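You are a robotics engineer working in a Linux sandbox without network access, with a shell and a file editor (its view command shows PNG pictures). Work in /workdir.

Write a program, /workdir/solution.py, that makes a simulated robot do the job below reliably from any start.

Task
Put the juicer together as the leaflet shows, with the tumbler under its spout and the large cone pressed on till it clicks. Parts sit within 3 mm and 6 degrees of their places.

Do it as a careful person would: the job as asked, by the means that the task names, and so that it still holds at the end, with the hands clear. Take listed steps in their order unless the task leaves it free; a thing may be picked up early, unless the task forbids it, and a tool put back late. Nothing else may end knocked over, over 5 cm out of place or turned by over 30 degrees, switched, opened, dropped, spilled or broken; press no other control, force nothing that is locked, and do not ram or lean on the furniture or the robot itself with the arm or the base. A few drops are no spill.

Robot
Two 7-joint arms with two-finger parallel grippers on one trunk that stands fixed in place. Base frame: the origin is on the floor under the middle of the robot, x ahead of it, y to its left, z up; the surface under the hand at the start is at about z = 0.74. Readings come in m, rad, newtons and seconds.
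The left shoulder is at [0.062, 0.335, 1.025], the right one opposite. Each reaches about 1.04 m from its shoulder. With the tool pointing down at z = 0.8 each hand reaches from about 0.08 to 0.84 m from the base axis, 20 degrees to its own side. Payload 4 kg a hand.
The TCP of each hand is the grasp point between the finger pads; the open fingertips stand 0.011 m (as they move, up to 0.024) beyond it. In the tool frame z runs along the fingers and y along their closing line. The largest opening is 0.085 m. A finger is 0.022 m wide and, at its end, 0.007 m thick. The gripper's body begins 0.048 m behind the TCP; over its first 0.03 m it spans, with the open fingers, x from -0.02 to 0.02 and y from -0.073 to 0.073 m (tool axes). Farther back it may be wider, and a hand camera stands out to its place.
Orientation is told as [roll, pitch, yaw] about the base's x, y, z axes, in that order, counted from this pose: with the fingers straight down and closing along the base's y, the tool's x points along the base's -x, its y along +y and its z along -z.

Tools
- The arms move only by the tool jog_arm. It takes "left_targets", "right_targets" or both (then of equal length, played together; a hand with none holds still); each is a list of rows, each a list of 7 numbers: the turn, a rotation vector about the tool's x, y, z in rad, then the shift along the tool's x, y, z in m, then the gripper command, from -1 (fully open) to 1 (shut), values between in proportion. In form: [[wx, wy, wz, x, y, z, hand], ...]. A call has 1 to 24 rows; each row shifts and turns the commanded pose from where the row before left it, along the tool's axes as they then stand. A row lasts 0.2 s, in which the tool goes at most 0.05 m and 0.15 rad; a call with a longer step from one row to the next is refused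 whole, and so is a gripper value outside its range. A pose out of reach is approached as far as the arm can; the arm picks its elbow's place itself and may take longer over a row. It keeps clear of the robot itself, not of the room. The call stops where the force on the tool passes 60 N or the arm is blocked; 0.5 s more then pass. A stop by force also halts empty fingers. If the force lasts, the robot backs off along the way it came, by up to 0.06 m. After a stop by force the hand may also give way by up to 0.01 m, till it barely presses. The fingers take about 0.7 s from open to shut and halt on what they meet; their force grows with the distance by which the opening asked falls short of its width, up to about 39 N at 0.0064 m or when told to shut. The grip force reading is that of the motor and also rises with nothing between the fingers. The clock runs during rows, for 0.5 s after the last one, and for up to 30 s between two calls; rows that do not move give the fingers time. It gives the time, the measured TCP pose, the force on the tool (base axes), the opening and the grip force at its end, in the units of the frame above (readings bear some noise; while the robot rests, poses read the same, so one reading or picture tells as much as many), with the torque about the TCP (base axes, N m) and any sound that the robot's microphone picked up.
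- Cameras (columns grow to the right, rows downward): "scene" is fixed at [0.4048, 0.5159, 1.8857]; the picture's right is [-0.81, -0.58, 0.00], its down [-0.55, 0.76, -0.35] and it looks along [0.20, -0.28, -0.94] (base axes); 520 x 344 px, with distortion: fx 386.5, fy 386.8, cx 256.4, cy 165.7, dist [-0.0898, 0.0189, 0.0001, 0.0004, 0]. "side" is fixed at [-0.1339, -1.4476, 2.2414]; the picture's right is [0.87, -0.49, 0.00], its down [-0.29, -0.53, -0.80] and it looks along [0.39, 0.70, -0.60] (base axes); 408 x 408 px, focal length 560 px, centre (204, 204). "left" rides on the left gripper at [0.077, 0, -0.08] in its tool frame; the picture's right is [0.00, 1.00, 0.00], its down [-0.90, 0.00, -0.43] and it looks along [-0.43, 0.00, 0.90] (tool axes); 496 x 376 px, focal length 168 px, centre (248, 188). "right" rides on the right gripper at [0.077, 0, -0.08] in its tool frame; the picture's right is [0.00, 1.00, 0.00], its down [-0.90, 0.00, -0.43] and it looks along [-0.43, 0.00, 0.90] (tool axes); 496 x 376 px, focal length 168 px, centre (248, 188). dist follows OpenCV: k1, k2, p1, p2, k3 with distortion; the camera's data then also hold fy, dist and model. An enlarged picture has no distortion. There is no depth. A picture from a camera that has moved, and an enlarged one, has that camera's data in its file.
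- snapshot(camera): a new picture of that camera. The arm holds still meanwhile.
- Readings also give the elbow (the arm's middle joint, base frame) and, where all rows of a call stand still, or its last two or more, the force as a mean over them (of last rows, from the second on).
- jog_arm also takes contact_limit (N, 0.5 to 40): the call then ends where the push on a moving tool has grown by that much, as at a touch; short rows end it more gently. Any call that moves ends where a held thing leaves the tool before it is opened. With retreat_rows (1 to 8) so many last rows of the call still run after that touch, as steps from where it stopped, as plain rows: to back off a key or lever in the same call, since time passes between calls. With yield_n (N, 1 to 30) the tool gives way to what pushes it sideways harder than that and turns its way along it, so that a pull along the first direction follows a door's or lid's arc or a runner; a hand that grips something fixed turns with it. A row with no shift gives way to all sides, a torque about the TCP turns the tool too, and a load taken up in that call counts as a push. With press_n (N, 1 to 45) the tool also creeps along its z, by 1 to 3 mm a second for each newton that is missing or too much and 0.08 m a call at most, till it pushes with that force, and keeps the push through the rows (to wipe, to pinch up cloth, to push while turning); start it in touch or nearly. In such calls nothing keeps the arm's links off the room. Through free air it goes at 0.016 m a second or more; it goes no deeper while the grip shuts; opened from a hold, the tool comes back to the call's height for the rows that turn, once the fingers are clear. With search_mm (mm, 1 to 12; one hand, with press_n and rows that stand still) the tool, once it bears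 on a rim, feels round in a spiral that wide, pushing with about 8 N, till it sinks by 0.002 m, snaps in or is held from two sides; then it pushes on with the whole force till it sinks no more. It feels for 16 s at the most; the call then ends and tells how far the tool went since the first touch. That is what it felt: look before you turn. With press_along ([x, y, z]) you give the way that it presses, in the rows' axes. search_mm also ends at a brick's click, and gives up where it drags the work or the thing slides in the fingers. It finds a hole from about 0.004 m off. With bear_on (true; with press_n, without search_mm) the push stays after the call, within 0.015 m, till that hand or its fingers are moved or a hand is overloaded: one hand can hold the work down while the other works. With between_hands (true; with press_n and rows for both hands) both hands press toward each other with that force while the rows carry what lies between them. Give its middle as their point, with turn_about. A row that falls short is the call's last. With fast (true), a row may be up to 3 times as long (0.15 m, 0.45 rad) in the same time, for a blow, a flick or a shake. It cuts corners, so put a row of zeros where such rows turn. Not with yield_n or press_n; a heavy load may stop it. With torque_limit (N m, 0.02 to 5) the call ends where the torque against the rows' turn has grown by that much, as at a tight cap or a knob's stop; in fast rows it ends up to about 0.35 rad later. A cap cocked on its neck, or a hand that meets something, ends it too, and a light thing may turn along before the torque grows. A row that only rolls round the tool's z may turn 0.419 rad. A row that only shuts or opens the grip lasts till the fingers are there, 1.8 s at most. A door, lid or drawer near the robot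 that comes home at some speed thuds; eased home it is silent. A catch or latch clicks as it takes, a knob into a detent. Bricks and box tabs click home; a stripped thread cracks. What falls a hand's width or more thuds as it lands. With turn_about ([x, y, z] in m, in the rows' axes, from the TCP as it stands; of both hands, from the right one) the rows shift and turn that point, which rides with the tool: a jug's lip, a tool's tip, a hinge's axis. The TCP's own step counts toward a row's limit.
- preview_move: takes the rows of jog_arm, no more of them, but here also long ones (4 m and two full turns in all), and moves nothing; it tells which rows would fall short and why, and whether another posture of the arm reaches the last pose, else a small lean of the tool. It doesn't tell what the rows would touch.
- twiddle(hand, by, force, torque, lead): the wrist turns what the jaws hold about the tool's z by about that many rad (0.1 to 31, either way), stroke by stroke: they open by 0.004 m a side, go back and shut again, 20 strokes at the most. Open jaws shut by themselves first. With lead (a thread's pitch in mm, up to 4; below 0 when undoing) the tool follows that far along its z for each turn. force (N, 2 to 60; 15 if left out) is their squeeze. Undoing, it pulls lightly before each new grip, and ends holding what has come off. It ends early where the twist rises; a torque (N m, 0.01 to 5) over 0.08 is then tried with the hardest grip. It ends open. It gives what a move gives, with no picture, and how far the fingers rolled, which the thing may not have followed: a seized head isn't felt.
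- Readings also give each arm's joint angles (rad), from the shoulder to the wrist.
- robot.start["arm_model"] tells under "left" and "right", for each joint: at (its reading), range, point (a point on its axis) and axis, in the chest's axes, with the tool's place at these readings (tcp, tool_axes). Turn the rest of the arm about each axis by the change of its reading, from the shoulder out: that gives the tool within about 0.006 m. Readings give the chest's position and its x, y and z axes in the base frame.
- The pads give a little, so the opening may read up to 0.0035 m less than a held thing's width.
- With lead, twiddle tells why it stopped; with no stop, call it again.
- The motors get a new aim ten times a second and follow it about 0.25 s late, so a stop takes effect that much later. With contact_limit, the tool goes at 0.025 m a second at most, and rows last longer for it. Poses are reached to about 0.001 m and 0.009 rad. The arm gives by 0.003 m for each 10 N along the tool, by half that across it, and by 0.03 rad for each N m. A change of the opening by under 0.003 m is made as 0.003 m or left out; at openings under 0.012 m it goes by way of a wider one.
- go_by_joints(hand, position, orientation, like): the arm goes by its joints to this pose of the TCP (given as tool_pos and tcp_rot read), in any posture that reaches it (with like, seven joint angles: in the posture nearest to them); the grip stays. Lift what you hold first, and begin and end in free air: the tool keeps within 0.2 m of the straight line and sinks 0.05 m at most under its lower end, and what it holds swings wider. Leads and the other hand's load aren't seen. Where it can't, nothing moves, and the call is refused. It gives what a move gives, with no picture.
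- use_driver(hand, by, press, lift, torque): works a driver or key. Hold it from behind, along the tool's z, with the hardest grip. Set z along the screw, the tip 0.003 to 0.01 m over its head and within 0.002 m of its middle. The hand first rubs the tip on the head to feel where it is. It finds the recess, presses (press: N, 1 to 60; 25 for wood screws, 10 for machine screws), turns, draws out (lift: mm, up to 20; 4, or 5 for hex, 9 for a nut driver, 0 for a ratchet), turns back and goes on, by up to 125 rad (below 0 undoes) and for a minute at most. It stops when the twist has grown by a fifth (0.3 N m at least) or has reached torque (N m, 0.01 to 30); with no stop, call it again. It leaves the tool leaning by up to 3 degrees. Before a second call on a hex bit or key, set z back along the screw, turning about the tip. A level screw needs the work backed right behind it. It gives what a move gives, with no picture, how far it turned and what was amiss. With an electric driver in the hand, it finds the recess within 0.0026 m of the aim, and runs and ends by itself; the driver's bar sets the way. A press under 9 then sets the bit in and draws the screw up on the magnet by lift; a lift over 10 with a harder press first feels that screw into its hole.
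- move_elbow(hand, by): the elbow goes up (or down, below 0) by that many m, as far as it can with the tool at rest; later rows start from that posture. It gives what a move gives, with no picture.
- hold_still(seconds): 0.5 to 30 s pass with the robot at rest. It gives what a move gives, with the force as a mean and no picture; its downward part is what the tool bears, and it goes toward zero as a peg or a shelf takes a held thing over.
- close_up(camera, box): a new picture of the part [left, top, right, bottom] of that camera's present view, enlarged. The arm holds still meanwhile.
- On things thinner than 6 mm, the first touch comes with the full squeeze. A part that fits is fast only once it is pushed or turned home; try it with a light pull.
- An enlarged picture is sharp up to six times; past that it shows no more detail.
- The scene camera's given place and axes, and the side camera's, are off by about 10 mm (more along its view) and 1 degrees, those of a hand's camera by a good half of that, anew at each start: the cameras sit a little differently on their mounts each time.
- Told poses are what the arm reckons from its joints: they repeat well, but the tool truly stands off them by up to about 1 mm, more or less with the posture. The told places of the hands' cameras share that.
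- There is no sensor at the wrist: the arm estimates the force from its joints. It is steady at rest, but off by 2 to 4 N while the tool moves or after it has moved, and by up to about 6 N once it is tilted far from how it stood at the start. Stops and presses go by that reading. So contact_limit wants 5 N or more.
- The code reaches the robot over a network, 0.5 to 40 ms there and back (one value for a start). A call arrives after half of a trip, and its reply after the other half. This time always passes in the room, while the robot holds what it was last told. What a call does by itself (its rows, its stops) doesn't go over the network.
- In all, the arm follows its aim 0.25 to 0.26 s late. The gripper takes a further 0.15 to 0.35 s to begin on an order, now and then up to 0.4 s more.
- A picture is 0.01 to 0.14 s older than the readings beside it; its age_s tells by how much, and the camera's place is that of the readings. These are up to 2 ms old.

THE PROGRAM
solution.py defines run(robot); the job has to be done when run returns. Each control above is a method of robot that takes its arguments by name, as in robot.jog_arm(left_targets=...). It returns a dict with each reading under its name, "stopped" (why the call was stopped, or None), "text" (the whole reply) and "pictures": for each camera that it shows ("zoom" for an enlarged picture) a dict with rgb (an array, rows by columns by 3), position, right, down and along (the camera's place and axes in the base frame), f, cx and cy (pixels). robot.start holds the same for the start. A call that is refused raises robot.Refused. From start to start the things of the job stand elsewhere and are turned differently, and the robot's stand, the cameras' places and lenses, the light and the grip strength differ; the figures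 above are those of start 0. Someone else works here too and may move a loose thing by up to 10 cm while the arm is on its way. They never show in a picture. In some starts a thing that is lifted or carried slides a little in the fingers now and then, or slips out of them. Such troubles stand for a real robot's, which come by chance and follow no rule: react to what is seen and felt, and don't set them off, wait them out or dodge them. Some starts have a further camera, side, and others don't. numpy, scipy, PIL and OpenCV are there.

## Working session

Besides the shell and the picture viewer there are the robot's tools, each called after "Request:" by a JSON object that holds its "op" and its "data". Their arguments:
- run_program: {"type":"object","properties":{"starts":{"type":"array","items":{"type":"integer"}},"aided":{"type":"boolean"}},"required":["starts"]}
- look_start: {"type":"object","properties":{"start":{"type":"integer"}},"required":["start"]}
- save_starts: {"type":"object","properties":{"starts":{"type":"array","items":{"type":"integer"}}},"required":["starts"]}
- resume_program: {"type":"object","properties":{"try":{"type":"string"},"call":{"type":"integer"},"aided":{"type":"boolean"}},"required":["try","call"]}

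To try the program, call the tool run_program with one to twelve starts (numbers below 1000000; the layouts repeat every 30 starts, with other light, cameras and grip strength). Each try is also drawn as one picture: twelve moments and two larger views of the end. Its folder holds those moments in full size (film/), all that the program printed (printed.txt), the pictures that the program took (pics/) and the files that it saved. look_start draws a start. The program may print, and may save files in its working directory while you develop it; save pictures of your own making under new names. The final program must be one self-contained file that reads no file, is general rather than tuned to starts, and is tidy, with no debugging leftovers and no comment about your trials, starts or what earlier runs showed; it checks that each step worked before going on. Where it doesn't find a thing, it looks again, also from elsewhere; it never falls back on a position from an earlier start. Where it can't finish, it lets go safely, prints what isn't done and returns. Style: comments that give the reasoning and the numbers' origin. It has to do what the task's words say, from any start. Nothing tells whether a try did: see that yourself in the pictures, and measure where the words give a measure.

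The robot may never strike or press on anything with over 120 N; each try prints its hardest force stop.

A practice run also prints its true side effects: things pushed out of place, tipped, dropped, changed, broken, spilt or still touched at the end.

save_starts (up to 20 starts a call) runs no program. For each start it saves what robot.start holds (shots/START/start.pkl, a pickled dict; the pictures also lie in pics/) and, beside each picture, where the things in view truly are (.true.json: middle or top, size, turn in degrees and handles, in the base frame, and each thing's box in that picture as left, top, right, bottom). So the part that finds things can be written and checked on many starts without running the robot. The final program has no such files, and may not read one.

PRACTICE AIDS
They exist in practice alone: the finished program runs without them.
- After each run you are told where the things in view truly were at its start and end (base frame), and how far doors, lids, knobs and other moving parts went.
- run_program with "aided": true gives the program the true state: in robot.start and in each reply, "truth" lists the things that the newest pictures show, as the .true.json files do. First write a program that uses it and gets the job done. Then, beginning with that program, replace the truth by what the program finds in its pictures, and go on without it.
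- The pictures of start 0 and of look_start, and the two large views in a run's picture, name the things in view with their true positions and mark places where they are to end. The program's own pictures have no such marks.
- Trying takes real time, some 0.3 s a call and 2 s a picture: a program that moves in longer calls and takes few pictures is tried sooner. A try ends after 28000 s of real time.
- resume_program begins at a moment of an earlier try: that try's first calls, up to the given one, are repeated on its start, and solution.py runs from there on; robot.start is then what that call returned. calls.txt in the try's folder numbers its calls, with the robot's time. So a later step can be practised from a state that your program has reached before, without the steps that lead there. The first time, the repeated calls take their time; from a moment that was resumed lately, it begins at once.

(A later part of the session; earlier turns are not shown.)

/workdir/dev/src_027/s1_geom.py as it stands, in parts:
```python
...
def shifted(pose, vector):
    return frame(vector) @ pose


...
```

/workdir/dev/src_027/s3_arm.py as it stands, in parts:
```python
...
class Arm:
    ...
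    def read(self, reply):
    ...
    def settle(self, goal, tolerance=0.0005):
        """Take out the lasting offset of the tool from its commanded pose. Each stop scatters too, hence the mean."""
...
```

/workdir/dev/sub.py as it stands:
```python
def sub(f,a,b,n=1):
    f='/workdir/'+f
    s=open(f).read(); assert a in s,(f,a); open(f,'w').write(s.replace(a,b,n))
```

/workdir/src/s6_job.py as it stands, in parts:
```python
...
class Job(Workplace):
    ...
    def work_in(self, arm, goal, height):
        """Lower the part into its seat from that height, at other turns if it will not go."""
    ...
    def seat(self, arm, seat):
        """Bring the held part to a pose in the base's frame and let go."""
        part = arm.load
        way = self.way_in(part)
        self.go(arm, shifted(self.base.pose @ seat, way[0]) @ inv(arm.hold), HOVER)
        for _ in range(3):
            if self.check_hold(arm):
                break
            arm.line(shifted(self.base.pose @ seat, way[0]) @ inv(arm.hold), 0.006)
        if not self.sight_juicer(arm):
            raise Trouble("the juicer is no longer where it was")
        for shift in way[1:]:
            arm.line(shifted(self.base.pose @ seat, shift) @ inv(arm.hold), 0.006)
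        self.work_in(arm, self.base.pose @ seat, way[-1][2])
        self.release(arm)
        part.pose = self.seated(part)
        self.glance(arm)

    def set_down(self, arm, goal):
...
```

View /workdir/v/a.png

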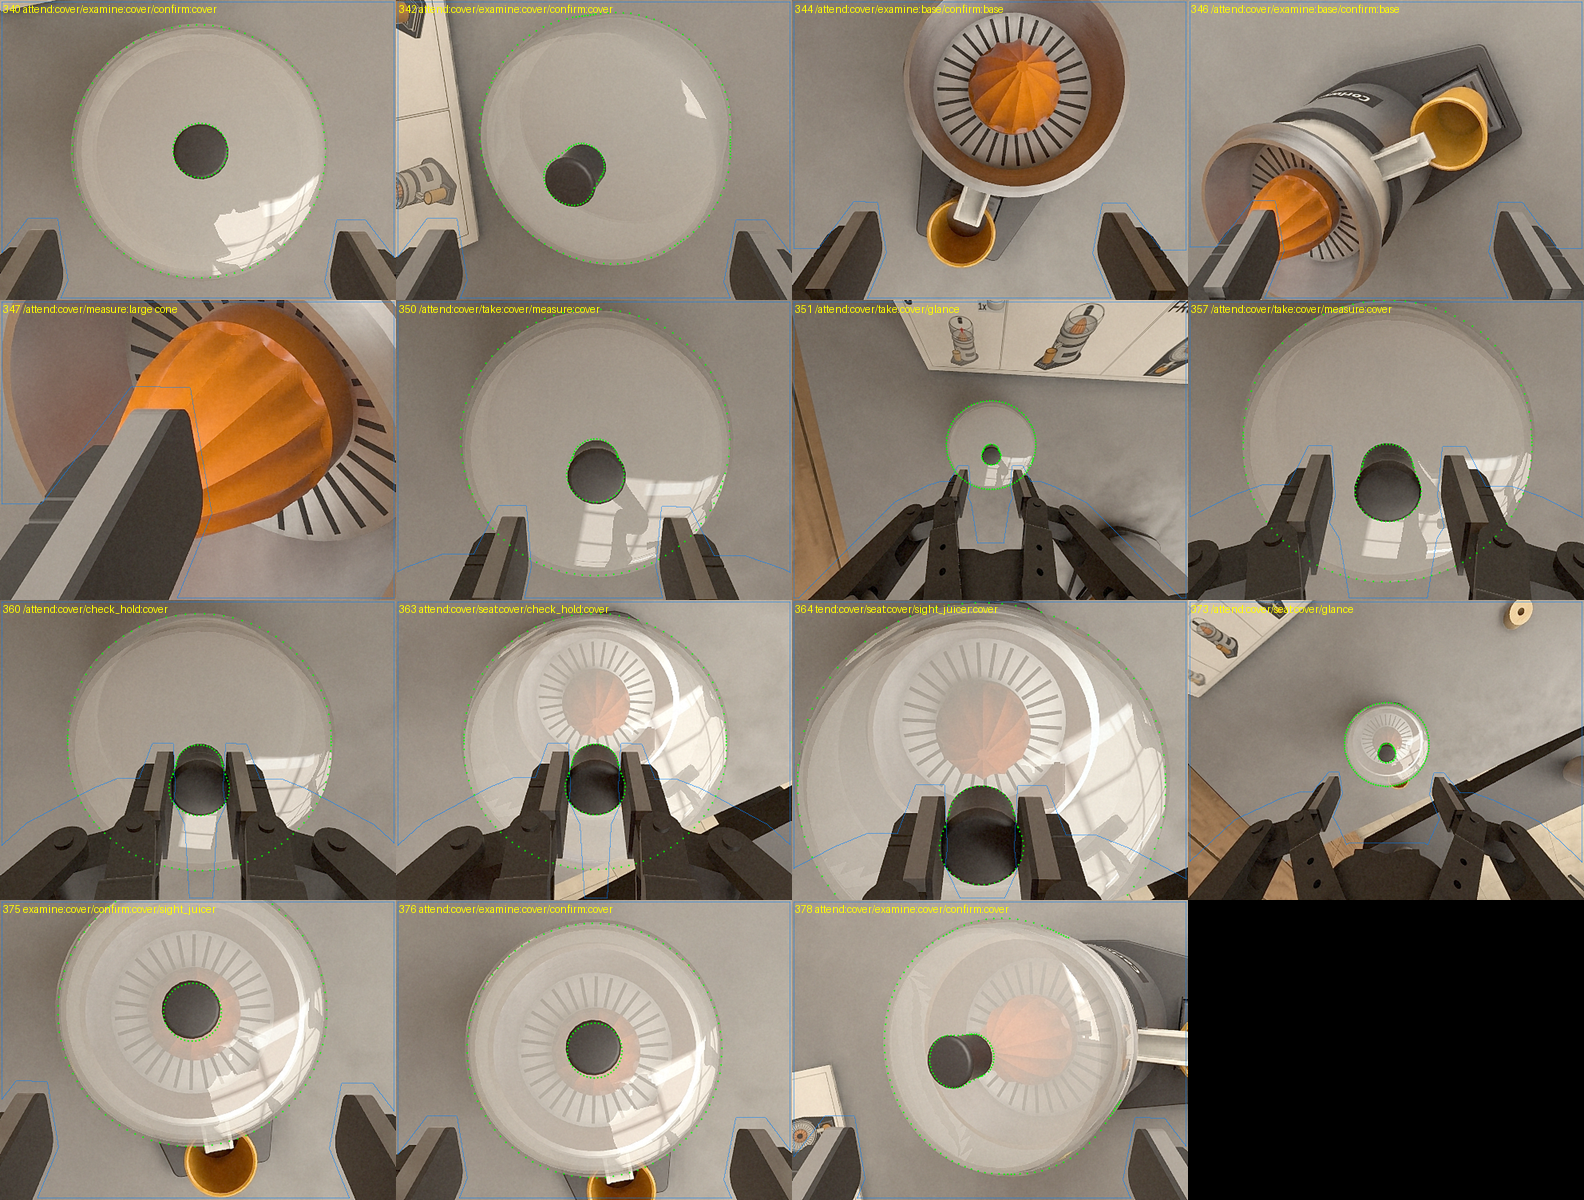

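```bash
cd /workdir && for p in tumbler block strainer; do echo $p; python dev/offs2.py $p '^02[67]' | tail -26 | cut -c1-140; done
```

```text
tumbler
026_start106 l [ 0.6 -0.9] [ 0.5 -0.2] [-109.9   -3.0] [-109.8   -3.4] [-109.5   -3.2] [-110.0   -4.3] [-110.2   -4.1]
026_start107 r [ 0.4 -0.2] [-0.3 -0.7] [-94.2  58.5] [-92.7  58.2] [-92.7  58.2] [-92.5  58.1] [-92.9  57.5]
026_start108 r [-0.3  0.9] [ 0.9 -0.4] [-110.6   -4.0] [-109.6   -3.0] [-110.1   -3.4] [-111.5   -3.2] [-111.5   -3.2]
026_start109 l [0.2 0.7] [-0.4  0.4] [-109.8    0.9] [-109.2    1.1] [-109.2    1.1] [-109.0    2.0] [-109.7    2.0]
026_start120 l [0.0 0.5] [0.8 0.0] [-86.1  69.0] [-85.3  68.9] [-86.0  68.7] [-86.0  69.7] [-86.5  69.4]
026_start121 r [-0.8  1.2] [-0.2  0.4] [-111.3    4.7] [-110.7    4.5] [-110.6    4.6] [-111.0    5.3] [-110.0    5.1]
026_start122 r [0.4 1.2] [1.1 0.6] [-109.4    8.3] [-109.3    8.7] [-110.2    8.4] [-109.9    9.1] [-110.0    9.0]
026_start123 l [0.4 0.1] [-0.5 -0.2] [-109.5  -11.7] [-109.4  -11.7] [-109.4  -11.7] [-108.8  -11.8] [-109.0  -12.4]
026_start124 r [ 0.8 -0.9] [ 0.2 -0.2] [-109.6    6.2] [-109.6    6.7] [-109.6    6.6] [-109.0    5.9] [-109.0    6.2]
026_start125 l [ 1.6 -3.2] [ 1.8 -2.3] [-107.8  -20.1] [-107.2  -20.2] [-107.2  -20.2] [-106.3  -21.9] [-106.7  -21.9]
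026_start126 r [-0.8  0.5] [-0.2  0.4] [-109.6  -12.4] [-108.1  -11.6] [-109.1  -12.3] [-109.8  -11.8] [-109.7  -11.9]
027_start125 l [ 2.2 -2.3] [ 1.0 -1.8] [-106.8  -26.2] [-106.7  -25.9] [-106.7  -25.9] [-105.9  -26.7] [-106.5  -26.9]
027_start127 l [0.0 0.8] [0.7 0.9] [-109.8   -3.3] [-109.3   -3.5] [-109.3   -3.6] [-110.0   -3.6] [-110.0   -3.9]
027_start128 l [0.1 0.7] [0.7 0.1] [-109.7   -4.4] [-109.1   -4.9] [-110.0   -4.6] [-111.0   -4.3] [-111.0   -4.8]
027_start129 l [ 0.5 -0.4] [-0.6  0.2] [-110.3    3.4] [-109.8    3.1] [-109.7    3.1] [-109.0    3.3] [-109.5    3.8]
027_start130 r [-0.4  1.0] [-0.4  0.5] [-109.3    6.9] [-109.7    7.4] [-110.4    7.0] [-110.9    7.5] [-111.0    7.1]
027_start131 l [0.1 0.8] [-0.4  0.1] [-110.1   -3.1] [-110.1   -3.3] [-110.1   -3.4] [-110.0   -2.6] [-110.0   -2.9]
027_start132 r [0.1 0.7] [0.4 0.3] [-103.9   35.5] [-104.4   35.7] [-104.4   35.8] [-104.0   36.7] [-104.0   36.7]
027_start133 l [-0.5 -0.0] [-0.8 -0.0] [-109.9    8.4] [-109.7    7.3] [-109.3    8.0] [-108.9    7.5] [-109.7    7.9]
027_start134 r [-0.1 -0.5] [-0.9 -0.7] [-110.8   -7.1] [-110.5   -7.0] [-110.3   -7.2] [-109.9   -8.5] [-110.5   -8.1]
027_start135 r [-0.1 -0.1] [-0.1 -0.6] [-109.3    3.2] [-109.6    3.3] [-110.5    3.1] [-110.0    2.3] [-110.0    2.6]
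027_start136 l [ 0.3 -0.9] [-0.3  0.2] [-110.2   -3.4] [-109.9   -2.9] [-109.8   -2.9] [-110.0   -3.3] [-110.7   -3.6]
027_start98 l [-1.6  0.5] [-0.8  0.4] [-109.7   -5.2] [-110.2   -5.3] [-110.2   -5.3] [-110.0   -4.3] [-110.0   -4.3]
baseerr holderr hover low released after end
[0.1 0.0] [ 0.1 -0.1] [-107.8    4.3] [-107.5    4.4] [-107.7    4.3] [-107.6    4.4] [-107.9    4.3]
[0.8 1.1] [0.7 0.7] [ 5.6 21.2] [ 5.8 21.1] [ 5.8 21.1] [ 5.9 21.5] [ 5.8 21.4]
block
026_start106 l [ 1.1 -0.6] [0.2 0.6] [-109.7   -3.4] [-110.1   -3.6] [-110.3   -3.6] [-110.0   -4.3] [-110.2   -4.1]
026_start107 l [-0.1  0.3] [-0.1  0.2] [-93.1  58.3] [-93.1  57.1] [-93.9  57.8] [-93.5  58.1] [-93.9  57.5]
026_start108 r [ 0.7 -0.8] [-0.1  0.1] [-110.5   -1.6] [-109.8   -1.1] [-110.3   -1.4] [-110.0   -2.6] [-109.5   -1.2]
026_start109 r [ 0.8 -0.3] [ 0.0 -0.6] [-110.3    0.8] [-109.6    0.7] [-109.6    0.7] [-109.0   -0.0] [-109.7    0.0]
026_start120 l [ 0.2 -0.0] [-0.6 -0.7] [-86.5  69.0] [-85.7  69.0] [-85.8  69.0] [-86.0  68.7] [-86.5  68.4]
026_start121 l [-0.5  0.7] [ 0.4 -0.1] [-109.5    3.6] [-109.8    3.8] [-109.9    3.8] [-111.0    4.3] [-111.0    4.1]
026_start122 r [0.4 0.0] [0.0 0.3] [-109.4    8.5] [-109.6    8.8] [-109.6    8.8] [-109.9    9.1] [-110.0    9.0]
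026_start123 r [0.9 1.0] [0.1 0.5] [-109.5  -12.4] [-109.5  -11.9] [-109.5  -11.9] [-108.8  -10.8] [-109.0  -11.4]
026_start124 r [ 0.2 -1.2] [-0.9 -0.8] [-109.6    6.8] [-109.1    6.9] [-109.9    6.6] [-110.0    5.9] [-110.0    6.2]
026_start125 r [ 0.5 -0.5] [0.6 0.4] [-108.5  -20.4] [-108.3  -21.0] [-108.3  -21.0] [-107.3  -21.9] [-107.7  -20.9]
026_start126 r [-0.5 -0.1] [ 0.2 -0.1] [-109.5  -12.9] [-108.5  -12.5] [-108.5  -12.5] [-108.8  -12.8] [-108.7  -12.9]
027_start125 l [ 1.9 -1.7] [ 2.0 -1.5] [-106.6  -26.2] [-105.9  -26.8] [-106.3  -25.7] [-105.9  -25.7] [-106.5  -25.9]
027_start127 l [0.2 0.6] [1.4 1.3] [-110.2   -2.5] [-109.5   -3.3] [-109.4   -3.1] [-110.0   -3.6] [-110.0   -3.9]
027_start128 l [-0.1  0.2] [ 1.1 -0.6] [-109.4   -4.1] [-109.8   -4.6] [-109.9   -4.6] [-111.0   -4.3] [-110.0   -4.8]
027_start129 r [ 0.1 -1.0] [ 0.1 -0.0] [-109.8    2.6] [-109.1    3.7] [-110.2    2.4] [-110.0    2.3] [-110.5    2.8]
027_start130 r [0.2 0.2] [ 0.1 -0.2] [-110.5    7.6] [-109.3    8.1] [-110.3    7.5] [-109.9    7.5] [-110.0    7.1]
027_start131 r [ 1.2 -0.0] [ 1.2 -0.0] [-110.3   -1.8] [-109.8   -1.9] [-109.9   -1.9] [-109.0   -2.6] [-109.0   -2.9]
027_start132 r [0.1 0.6] [-0.4  0.8] [-104.2   36.1] [-104.0   36.4] [-104.0   36.5] [-104.0   36.7] [-104.0   36.7]
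027_start133 r [ 0.5 -0.4] [-0.1  0.0] [-109.6    8.5] [-108.9    9.1] [-108.9    9.1] [-108.9    8.5] [-109.7    8.9]
027_start134 l [0.3 0.1] [-0.1 -0.3] [-110.0   -8.2] [-109.4   -9.0] [-109.9   -8.3] [-109.9   -8.5] [-110.5   -8.1]
027_start135 r [-0.1  0.0] [-0.2  0.4] [-110.1    2.9] [-109.5    3.1] [-109.5    3.1] [-110.0    3.3] [-110.0    3.6]
027_start136 l [ 0.3 -0.7] [-0.1 -1.0] [-110.1   -3.2] [-109.1   -3.8] [-109.0   -3.6] [-109.0   -4.3] [-109.7   -4.6]
027_start98 l [-1.7  0.2] [-2.0  0.3] [-110.2   -3.6] [-109.6   -4.2] [-109.7   -4.1] [-110.0   -4.3] [-110.0   -4.3]
baseerr holderr hover low released after end
[ 0.2 -0.1] [ 0.1 -0.0] [-107.8    4.5] [-107.3    4.4] [-107.6    4.4] [-107.6    4.2] [-107.8    4.3]
[0.7 0.6] [0.8 0.6] [ 5.7 21.2] [ 5.7 21.2] [ 5.7 21.2] [ 5.7 21.3] [ 5.6 21.2]
strainer
026_start105 r [-0.5  0.1] [-0.6 -0.2] [-0.2  0.6] [ 0.8 -0.0] [ 0.8 -0.0] [1.0 0.1] [0.5 0.6]
026_start106 r [-0.3 -0.7] [-1.0  0.4] [-0.2 -0.0] [0.6 0.8] [0.6 0.8] [ 0.0 -0.1] [-1.2 -1.1]
026_start107 r [ 0.2 -0.1] [0.4 0.3] [-0.6  0.3] [-0.2 -0.1] [-0.2 -0.1] [0.2 0.0] [-0.9 -0.5]
026_start108 r [-0.5 -0.3] [ 0.2 -0.5] [-0.6 -0.3] [ 0.5 -0.7] [ 0.5 -0.7] [ 0.0 -0.3] [-0.5 -0.2]
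026_start109 r [-0.2  0.1] [-0.3  0.3] [ 0.0 -0.2] [1.1 0.1] [1.2 0.3] [ 1.0 -0.0] [0.3 0.0]
026_start120 r [-0.1  0.0] [-0.4  0.3] [0.5 0.4] [1.7 0.0] [ 0.7 -0.6] [ 0.0 -0.7] [ 0.5 -0.6]
026_start121 r [-0.9  1.1] [-0.2  1.7] [0.2 0.1] [-0.2  0.2] [-0.2  0.2] [-2.0  0.1] [0.0 0.1]
026_start122 l [-0.0 -0.2] [ 0.3 -0.4] [-0.7  0.6] [ 0.4 -0.1] [0.7 0.1] [-0.9  0.1] [-1.0  0.0]
026_start123 r [-0.6  0.2] [-0.2  0.1] [0.6 0.1] [0.5 0.5] [0.3 0.8] [-0.9  1.1] [ 0.0 -0.4]
026_start124 r [ 0.2 -1.2] [-0.0 -0.2] [-0.3 -0.5] [ 0.3 -0.4] [ 0.4 -0.9] [ 1.0 -1.1] [ 1.0 -0.8]
026_start126 r [-0.6 -0.5] [-0.1  0.2] [-0.4 -0.0] [-0.4  0.0] [-0.4  0.0] [-0.4  0.1] [-0.7  0.1]
027_start125 l [ 2.4 -1.9] [ 0.1 -1.5] [-0.6  0.1] [ 0.2 -1.4] [ 0.3 -1.4] [ 2.0 -1.9] [-0.5 -0.9]
027_start127 r [-0.5  0.6] [-0.4 -0.6] [0.1 0.3] [-0.6 -0.4] [-0.8 -0.4] [-1.0  0.7] [-1.0  0.1]
027_start128 r [-0.2 -0.5] [ 0.5 -0.1] [-0.4 -0.1] [1.3 0.3] [ 0.6 -0.1] [ 0.5 -0.6] [-1.0  1.2]
027_start129 r [-0.1 -0.3] [0.3 0.4] [-0.5 -0.1] [-0.7  0.5] [-0.7  0.5] [-1.0  0.6] [-0.5  0.8]
027_start130 l [0.5 0.3] [0.1 0.8] [0.1 0.7] [-0.5  0.5] [-0.5  0.5] [0.0 0.3] [ 0.0 -0.9]
027_start131 l [0.3 0.7] [-0.4  0.2] [-0.1  0.1] [1.5 0.3] [1.4 0.3] [1.0 0.2] [0.0 1.1]
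027_start132 r [0.6 0.2] [-0.9 -0.4] [0.7 0.3] [ 0.0 -0.2] [ 0.0 -0.2] [1.0 0.4] [2.0 0.7]
027_start133 r [0.6 0.3] [-0.2  0.4] [-0.3  0.6] [ 1.1 -0.1] [ 1.2 -0.1] [ 1.0 -0.2] [ 1.3 -0.1]
027_start134 r [ 0.7 -0.2] [0.1 0.9] [ 0.0 -0.2] [-0.6  1.2] [-1.2  1.0] [0.0 0.7] [-0.5  0.9]
027_start135 r [-0.9 -0.2] [-0.7  0.4] [-0.5  0.2] [ 0.5 -1.1] [0.2 0.0] [-0.5 -0.4] [ 0.0 -0.4]
027_start136 r [0.9 0.2] [-0.4 -0.1] [0.3 0.1] [0.2 0.9] [-0.2  0.9] [1.0 0.9] [ 0.3 -0.6]
027_start98 r [-0.7  0.3] [-0.2  0.2] [-0.4  0.1] [ 1.0 -0.2] [ 1.0 -0.2] [ 0.0 -0.6] [ 0.0 -0.3]
baseerr holderr hover low released after end
[ 0.0 -0.1] [-0.2  0.1] [-0.1  0.1] [0.4 0.0] [0.3 0.0] [ 0.1 -0.0] [-0.1 -0.1]
[0.7 0.6] [0.4 0.6] [0.4 0.3] [0.7 0.6] [0.7 0.6] [0.9 0.7] [0.8 0.6]
```

```bash
cd /workdir && python - <<'EOF'
exec(open('dev/sub.py').read())
sub('src/s6_job.py','''        self.work_in(arm, self.base.pose @ seat, way[-1][2])
''','''        self.work_in(arm, self.base.pose @ seat, way[-1][2])
        if part.name == "cover":        # it has 2 mm of play, and touching down pushes the outstretched arm aside
            x, y = np.clip((self.base.pose - arm.pose @ arm.hold)[:2, 3], -0.002, 0.002)
            arm.settle(shifted(arm.pose, [x, y, 0.001]))
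''')
EOF
./build.sh dev
```

```text
1792 solution.py
```

Request:
{"op": "run_program", "data": {"starts": [128,132,137,138,139,150,151,152,153,154,155,156], "aided": true}}

```text
start 128: the program ran to its end; ended at 654 s after 434 calls; force stops 0; side effects: none; picture: runs/028_start128/film.png
truly, at the start (base frame, m): juicer base middle [0.683, 0.139, 0.8], turned -88.0 degrees; drip block middle [0.433, 0.408, 0.748], turned 3.0 degrees; amber tumbler middle [0.536, -0.212, 0.774], turned 105.0 degrees; drive shaft middle [0.587, -0.027, 0.777], turned -88.0 degrees; juice bowl middle [0.701, 0.325, 0.764], turned -111.0 degrees; pulp strainer middle [0.786, -0.123, 0.76], turned 57.0 degrees; small cone middle [0.452, 0.164, 0.764], turned -18.0 degrees; dust cover middle [0.686, 0.549, 0.78], turned 173.0 degrees; large cone middle [0.73, -0.334, 0.771], turned 122.0 degrees; shaft stand middle [0.587, -0.027, 0.749], turned -88.0 degrees
truly, at the end (base frame, m): juicer base middle [0.683, 0.139, 0.8], turned -88.0 degrees; drip block middle [0.609, 0.137, 0.762], turned -88.0 degrees; amber tumbler middle [0.608, 0.138, 0.804], turned 137.0 degrees; drive shaft middle [0.719, 0.14, 0.878], turned -87.0 degrees; juice bowl middle [0.703, 0.14, 0.869], turned -88.0 degrees; pulp strainer middle [0.719, 0.14, 0.89], turned 58.0 degrees; small cone middle [0.719, 0.14, 0.9], turned -87.0 degrees; dust cover middle [0.718, 0.14, 0.936], turned 145.0 degrees; large cone middle [0.719, 0.14, 0.907], turned -133.0 degrees

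start 132: the program ran to its end; ended at 658 s after 392 calls; force stops 0; side effects: none; picture: runs/028_start132/film.png
truly, at the start (base frame, m): juicer base middle [0.469, 0.124, 0.8], turned -109.0 degrees; drip block middle [0.622, 0.391, 0.748], turned 121.0 degrees; amber tumbler middle [0.571, -0.111, 0.774], turned -89.0 degrees; drive shaft middle [0.563, -0.305, 0.777], turned -84.0 degrees; juice bowl middle [0.726, 0.172, 0.764], turned -118.0 degrees; pulp strainer middle [0.721, -0.292, 0.76], turned 145.0 degrees; small cone middle [0.533, 0.365, 0.764], turned -89.0 degrees; dust cover middle [0.766, 0.399, 0.78], turned -81.0 degrees; large cone middle [0.408, -0.348, 0.771], turned -154.0 degrees; shaft stand middle [0.563, -0.305, 0.749], turned -84.0 degrees
truly, at the end (base frame, m): juicer base middle [0.469, 0.124, 0.8], turned -109.0 degrees; drip block middle [0.399, 0.148, 0.762], turned 71.0 degrees; amber tumbler middle [0.399, 0.148, 0.804], turned -63.0 degrees; drive shaft middle [0.503, 0.113, 0.878], turned -47.0 degrees; juice bowl middle [0.489, 0.118, 0.869], turned -109.0 degrees; pulp strainer middle [0.504, 0.113, 0.89], turned -173.0 degrees; small cone middle [0.503, 0.113, 0.9], turned -107.0 degrees; dust cover middle [0.504, 0.113, 0.936], turned -115.0 degrees; large cone middle [0.503, 0.113, 0.907], turned -33.0 degrees; shaft stand middle [0.563, -0.304, 0.749], turned -84.0 degrees

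start 137: the program ran to its end; ended at 664 s after 412 calls; force stops 0; side effects: none; picture: runs/028_start137/film.png
truly, at the start (base frame, m): juicer base middle [0.654, -0.105, 0.8], turned -122.0 degrees; drip block middle [0.587, 0.108, 0.748], turned -33.0 degrees; amber tumbler middle [0.456, -0.033, 0.774], turned -121.0 degrees; drive shaft middle [0.51, -0.262, 0.777], turned -122.0 degrees; juice bowl middle [0.766, 0.131, 0.764], turned -121.0 degrees; pulp strainer middle [0.677, -0.42, 0.76], turned -41.0 degrees; small cone middle [0.71, 0.332, 0.764], turned -77.0 degrees; dust cover middle [0.587, 0.355, 0.78], turned 177.0 degrees; large cone middle [0.477, -0.389, 0.771], turned -120.0 degrees; shaft stand middle [0.51, -0.262, 0.749], turned -122.0 degrees
truly, at the end (base frame, m): juicer base middle [0.654, -0.105, 0.8], turned -122.0 degrees; drip block middle [0.591, -0.066, 0.762], turned -121.0 degrees; amber tumbler middle [0.591, -0.066, 0.804], turned -138.0 degrees; drive shaft middle [0.685, -0.124, 0.878], turned -122.0 degrees; juice bowl middle [0.671, -0.115, 0.869], turned -122.0 degrees; pulp strainer middle [0.684, -0.125, 0.89], turned -13.0 degrees; small cone middle [0.685, -0.124, 0.9], turned -62.0 degrees; dust cover middle [0.684, -0.125, 0.936], turned 54.0 degrees; large cone middle [0.685, -0.124, 0.907], turned -168.0 degrees; shaft stand middle [0.51, -0.262, 0.749], turned -122.0 degrees

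start 138: the program ran to its end; ended at 657 s after 409 calls; force stops 0; side effects: none; picture: runs/028_start138/film.png
truly, at the start (base frame, m): juicer base middle [0.682, 0.067, 0.8], turned -89.0 degrees; drip block middle [0.479, 0.2, 0.748], turned -142.0 degrees; amber tumbler middle [0.717, -0.094, 0.774], turned -116.0 degrees; drive shaft middle [0.599, -0.155, 0.777], turned -120.0 degrees; juice bowl middle [0.691, 0.294, 0.764], turned -111.0 degrees; pulp strainer middle [0.691, -0.382, 0.76], turned -85.0 degrees; small cone middle [0.501, 0.069, 0.764], turned 151.0 degrees; dust cover middle [0.681, 0.508, 0.78], turned -167.0 degrees; large cone middle [0.64, -0.246, 0.771], turned 76.0 degrees; shaft stand middle [0.599, -0.155, 0.749], turned -120.0 degrees
truly, at the end (base frame, m): juicer base middle [0.682, 0.067, 0.8], turned -89.0 degrees; drip block middle [0.608, 0.065, 0.762], turned 90.0 degrees; amber tumbler middle [0.609, 0.065, 0.804], turned -100.0 degrees; drive shaft middle [0.718, 0.067, 0.878], turned -90.0 degrees; juice bowl middle [0.702, 0.067, 0.869], turned -89.0 degrees; pulp strainer middle [0.717, 0.067, 0.89], turned -10.0 degrees; small cone middle [0.719, 0.067, 0.9], turned 90.0 degrees; dust cover middle [0.717, 0.067, 0.936], turned 163.0 degrees; large cone middle [0.719, 0.067, 0.907], turned 166.0 degrees

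start 139: the program ran to its end; ended at 569 s after 373 calls; force stops 0; side effects: none; picture: runs/028_start139/film.png
truly, at the start (base frame, m): juicer base middle [0.707, 0.053, 0.8], turned -90.0 degrees; drip block middle [0.486, 0.171, 0.748], turned 32.0 degrees; amber tumbler middle [0.467, 0.069, 0.774], turned -31.0 degrees; drive shaft middle [0.515, -0.135, 0.777], turned -47.0 degrees; juice bowl middle [0.739, 0.24, 0.764], turned -112.0 degrees; pulp strainer middle [0.765, -0.193, 0.76], turned -66.0 degrees; small cone middle [0.595, 0.251, 0.764], turned -86.0 degrees; dust cover middle [0.468, 0.406, 0.78], turned -69.0 degrees; large cone middle [0.563, -0.291, 0.771], turned 71.0 degrees; shaft stand middle [0.515, -0.135, 0.749], turned -47.0 degrees
truly, at the end (base frame, m): juicer base middle [0.707, 0.053, 0.8], turned -90.0 degrees; drip block middle [0.634, 0.053, 0.762], turned 90.0 degrees; amber tumbler middle [0.634, 0.053, 0.804], turned -30.0 degrees; drive shaft middle [0.744, 0.053, 0.878], turned -30.0 degrees; juice bowl middle [0.728, 0.053, 0.869], turned -91.0 degrees; pulp strainer middle [0.743, 0.053, 0.89], turned -37.0 degrees; small cone middle [0.744, 0.053, 0.9], turned -149.0 degrees; dust cover middle [0.743, 0.053, 0.936], turned -174.0 degrees; large cone middle [0.744, 0.053, 0.907], turned 105.0 degrees

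start 150: the program ran to its end; ended at 1676 s after 772 calls; force stops 0; side effects: none; picture: runs/028_start150/film.png
truly, at the start (base frame, m): juicer base middle [0.512, 0.249, 0.8], turned -129.0 degrees; drip block middle [0.554, 0.512, 0.748], turned 106.0 degrees; amber tumbler middle [0.511, 0.037, 0.774], turned 72.0 degrees; drive shaft middle [0.703, -0.175, 0.777], turned -106.0 degrees; juice bowl middle [0.771, 0.332, 0.764], turned -113.0 degrees; pulp strainer middle [0.922, -0.063, 0.76], turned 162.0 degrees; small cone middle [0.734, 0.052, 0.764], turned -164.0 degrees; dust cover middle [0.761, 0.569, 0.78], turned 136.0 degrees; large cone middle [0.623, 0.053, 0.771], turned 48.0 degrees; shaft stand middle [0.703, -0.175, 0.749], turned -106.0 degrees
truly, at the end (base frame, m): juicer base middle [0.486, 0.292, 0.8], turned -128.0 degrees; drip block middle [0.427, 0.338, 0.762], turned -128.0 degrees; amber tumbler middle [0.428, 0.339, 0.804], turned 94.0 degrees; drive shaft middle [0.514, 0.269, 0.878], turned -68.0 degrees; juice bowl middle [0.501, 0.28, 0.869], turned -129.0 degrees; pulp strainer middle [0.512, 0.27, 0.89], turned -131.0 degrees; small cone middle [0.495, 0.308, 0.892], turned -24.0 degrees; dust cover middle [0.761, 0.569, 0.78], turned 136.0 degrees; large cone middle [0.361, 0.144, 0.771], turned 134.0 degrees
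Stopped: the small cone could not be put in its place. Not in place: small cone, large cone, cover

start 151: the program ran to its end; ended at 549 s after 375 calls; force stops 0; side effects: none; picture: runs/028_start151/film.png
truly, at the start (base frame, m): juicer base middle [0.677, -0.091, 0.8], turned -91.0 degrees; drip block middle [0.446, 0.045, 0.748], turned -11.0 degrees; amber tumbler middle [0.447, -0.048, 0.774], turned -117.0 degrees; drive shaft middle [0.497, -0.259, 0.777], turned -96.0 degrees; juice bowl middle [0.738, 0.116, 0.764], turned 73.0 degrees; pulp strainer middle [0.881, -0.284, 0.76], turned -82.0 degrees; small cone middle [0.475, 0.165, 0.764], turned 135.0 degrees; dust cover middle [0.611, 0.326, 0.78], turned 20.0 degrees; large cone middle [0.629, -0.371, 0.771], turned -132.0 degrees; shaft stand middle [0.497, -0.259, 0.749], turned -96.0 degrees
truly, at the end (base frame, m): juicer base middle [0.677, -0.091, 0.8], turned -91.0 degrees; drip block middle [0.604, -0.09, 0.762], turned 89.0 degrees; amber tumbler middle [0.604, -0.09, 0.804], turned -133.0 degrees; drive shaft middle [0.713, -0.091, 0.878], turned -31.0 degrees; juice bowl middle [0.697, -0.091, 0.869], turned -90.0 degrees; pulp strainer middle [0.712, -0.091, 0.89], turned -67.0 degrees; small cone middle [0.713, -0.091, 0.9], turned 149.0 degrees; dust cover middle [0.712, -0.091, 0.936], turned -100.0 degrees; large cone middle [0.713, -0.091, 0.907], turned -151.0 degrees; shaft stand middle [0.497, -0.259, 0.749], turned -96.0 degrees

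start 152: the program ran to its end; ended at 577 s after 384 calls; force stops 0; side effects: none; picture: runs/028_start152/film.png
truly, at the start (base frame, m): juicer base middle [0.671, 0.075, 0.8], turned -95.0 degrees; drip block middle [0.49, -0.015, 0.748], turned 29.0 degrees; amber tumbler middle [0.574, -0.263, 0.774], turned -75.0 degrees; drive shaft middle [0.468, -0.165, 0.777], turned -101.0 degrees; juice bowl middle [0.735, 0.264, 0.764], turned -118.0 degrees; pulp strainer middle [0.717, -0.096, 0.76], turned -93.0 degrees; small cone middle [0.412, 0.292, 0.764], turned -115.0 degrees; dust cover middle [0.747, 0.469, 0.78], turned -35.0 degrees; large cone middle [0.7, -0.254, 0.771], turned 33.0 degrees; shaft stand middle [0.468, -0.165, 0.749], turned -101.0 degrees
truly, at the end (base frame, m): juicer base middle [0.671, 0.075, 0.8], turned -95.0 degrees; drip block middle [0.597, 0.082, 0.762], turned 85.0 degrees; amber tumbler middle [0.597, 0.082, 0.804], turned -49.0 degrees; drive shaft middle [0.707, 0.072, 0.878], turned -95.0 degrees; juice bowl middle [0.691, 0.073, 0.869], turned -94.0 degrees; pulp strainer middle [0.706, 0.072, 0.89], turned -84.0 degrees; small cone middle [0.707, 0.072, 0.9], turned -35.0 degrees; dust cover middle [0.707, 0.072, 0.936], turned -70.0 degrees; large cone middle [0.707, 0.072, 0.907], turned 100.0 degrees

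start 153: the program ran to its end; ended at 716 s after 443 calls; force stops 0; side effects: none; picture: runs/028_start153/film.png
truly, at the start (base frame, m): juicer base middle [0.637, 0.071, 0.8], turned -84.0 degrees; drip block middle [0.412, 0.211, 0.748], turned -5.0 degrees; amber tumbler middle [0.522, 0.183, 0.774], turned -80.0 degrees; drive shaft middle [0.491, -0.056, 0.777], turned -85.0 degrees; juice bowl middle [0.686, 0.284, 0.764], turned -109.0 degrees; pulp strainer middle [0.802, -0.114, 0.76], turned -113.0 degrees; small cone middle [0.408, 0.315, 0.764], turned 86.0 degrees; dust cover middle [0.683, 0.463, 0.78], turned -92.0 degrees; large cone middle [0.645, -0.248, 0.771], turned 86.0 degrees; shaft stand middle [0.491, -0.056, 0.749], turned -85.0 degrees
truly, at the end (base frame, m): juicer base middle [0.637, 0.071, 0.8], turned -84.0 degrees; drip block middle [0.563, 0.062, 0.762], turned -84.0 degrees; amber tumbler middle [0.563, 0.063, 0.804], turned -88.0 degrees; drive shaft middle [0.673, 0.076, 0.878], turned -83.0 degrees; juice bowl middle [0.658, 0.073, 0.869], turned -82.0 degrees; pulp strainer middle [0.675, 0.075, 0.89], turned -82.0 degrees; small cone middle [0.673, 0.076, 0.9], turned 156.0 degrees; dust cover middle [0.675, 0.074, 0.936], turned -122.0 degrees; large cone middle [0.673, 0.076, 0.907], turned 68.0 degrees

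start 154: the program ran to its end; ended at 587 s after 383 calls; force stops 0; side effects: none; picture: runs/028_start154/film.png
truly, at the start (base frame, m): juicer base middle [0.622, -0.004, 0.8], turned -93.0 degrees; drip block middle [0.429, 0.0, 0.748], turned -79.0 degrees; amber tumbler middle [0.602, -0.164, 0.774], turned -102.0 degrees; drive shaft middle [0.612, -0.325, 0.777], turned -94.0 degrees; juice bowl middle [0.692, 0.183, 0.764], turned -120.0 degrees; pulp strainer middle [0.744, -0.191, 0.76], turned -12.0 degrees; small cone middle [0.434, 0.227, 0.764], turned -104.0 degrees; dust cover middle [0.687, 0.392, 0.78], turned 24.0 degrees; large cone middle [0.44, -0.209, 0.771], turned -162.0 degrees; shaft stand middle [0.612, -0.325, 0.749], turned -94.0 degrees
truly, at the end (base frame, m): juicer base middle [0.622, -0.004, 0.8], turned -93.0 degrees; drip block middle [0.548, 0.0, 0.762], turned 87.0 degrees; amber tumbler middle [0.548, 0.001, 0.804], turned -91.0 degrees; drive shaft middle [0.658, -0.007, 0.878], turned -94.0 degrees; juice bowl middle [0.643, -0.006, 0.869], turned -94.0 degrees; pulp strainer middle [0.659, -0.006, 0.89], turned -2.0 degrees; small cone middle [0.659, -0.006, 0.9], turned -154.0 degrees; dust cover middle [0.658, -0.006, 0.936], turned -26.0 degrees; large cone middle [0.659, -0.006, 0.907], turned -141.0 degrees; shaft stand middle [0.612, -0.325, 0.749], turned -94.0 degrees

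start 155: the program ran to its end; ended at 547 s after 366 calls; force stops 0; side effects: none; picture: runs/028_start155/film.png
truly, at the start (base frame, m): juicer base middle [0.681, 0.086, 0.8], turned -76.0 degrees; drip block middle [0.463, 0.199, 0.748], turned -14.0 degrees; amber tumbler middle [0.411, 0.023, 0.774], turned 50.0 degrees; drive shaft middle [0.506, -0.15, 0.777], turned -66.0 degrees; juice bowl middle [0.603, 0.287, 0.764], turned -95.0 degrees; pulp strainer middle [0.724, -0.13, 0.76], turned -100.0 degrees; small cone middle [0.429, 0.333, 0.764], turned -4.0 degrees; dust cover middle [0.563, 0.459, 0.78], turned -74.0 degrees; large cone middle [0.538, -0.331, 0.771], turned 22.0 degrees; shaft stand middle [0.506, -0.15, 0.749], turned -66.0 degrees
truly, at the end (base frame, m): juicer base middle [0.681, 0.086, 0.8], turned -76.0 degrees; drip block middle [0.609, 0.069, 0.762], turned -76.0 degrees; amber tumbler middle [0.611, 0.068, 0.804], turned 64.0 degrees; drive shaft middle [0.716, 0.095, 0.878], turned -16.0 degrees; juice bowl middle [0.7, 0.091, 0.869], turned -77.0 degrees; pulp strainer middle [0.715, 0.093, 0.89], turned -89.0 degrees; small cone middle [0.716, 0.094, 0.9], turned 104.0 degrees; dust cover middle [0.716, 0.094, 0.936], turned -134.0 degrees; large cone middle [0.716, 0.094, 0.907], turned 133.0 degrees

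start 156: the program ran to its end; ended at 716 s after 440 calls; force stops 0; side effects: none; picture: runs/028_start156/film.png
truly, at the start (base frame, m): juicer base middle [0.718, 0.098, 0.8], turned -84.0 degrees; drip block middle [0.536, 0.134, 0.748], turned -159.0 degrees; amber tumbler middle [0.567, -0.281, 0.774], turned -25.0 degrees; drive shaft middle [0.625, -0.165, 0.777], turned -75.0 degrees; juice bowl middle [0.752, 0.301, 0.764], turned -107.0 degrees; pulp strainer middle [0.864, -0.1, 0.76], turned -59.0 degrees; small cone middle [0.535, 0.253, 0.764], turned -129.0 degrees; dust cover middle [0.509, 0.445, 0.78], turned -168.0 degrees; large cone middle [0.681, -0.045, 0.771], turned 12.0 degrees; shaft stand middle [0.625, -0.165, 0.749], turned -75.0 degrees
truly, at the end (base frame, m): juicer base middle [0.718, 0.098, 0.8], turned -84.0 degrees; drip block middle [0.644, 0.09, 0.762], turned 96.0 degrees; amber tumbler middle [0.643, 0.09, 0.804], turned 42.0 degrees; drive shaft middle [0.754, 0.102, 0.878], turned -24.0 degrees; juice bowl middle [0.737, 0.1, 0.869], turned -82.0 degrees; pulp strainer middle [0.752, 0.102, 0.89], turned -38.0 degrees; small cone middle [0.754, 0.102, 0.9], turned -85.0 degrees; dust cover middle [0.752, 0.102, 0.936], turned -132.0 degrees; large cone middle [0.754, 0.102, 0.907], turned 15.0 degrees
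```

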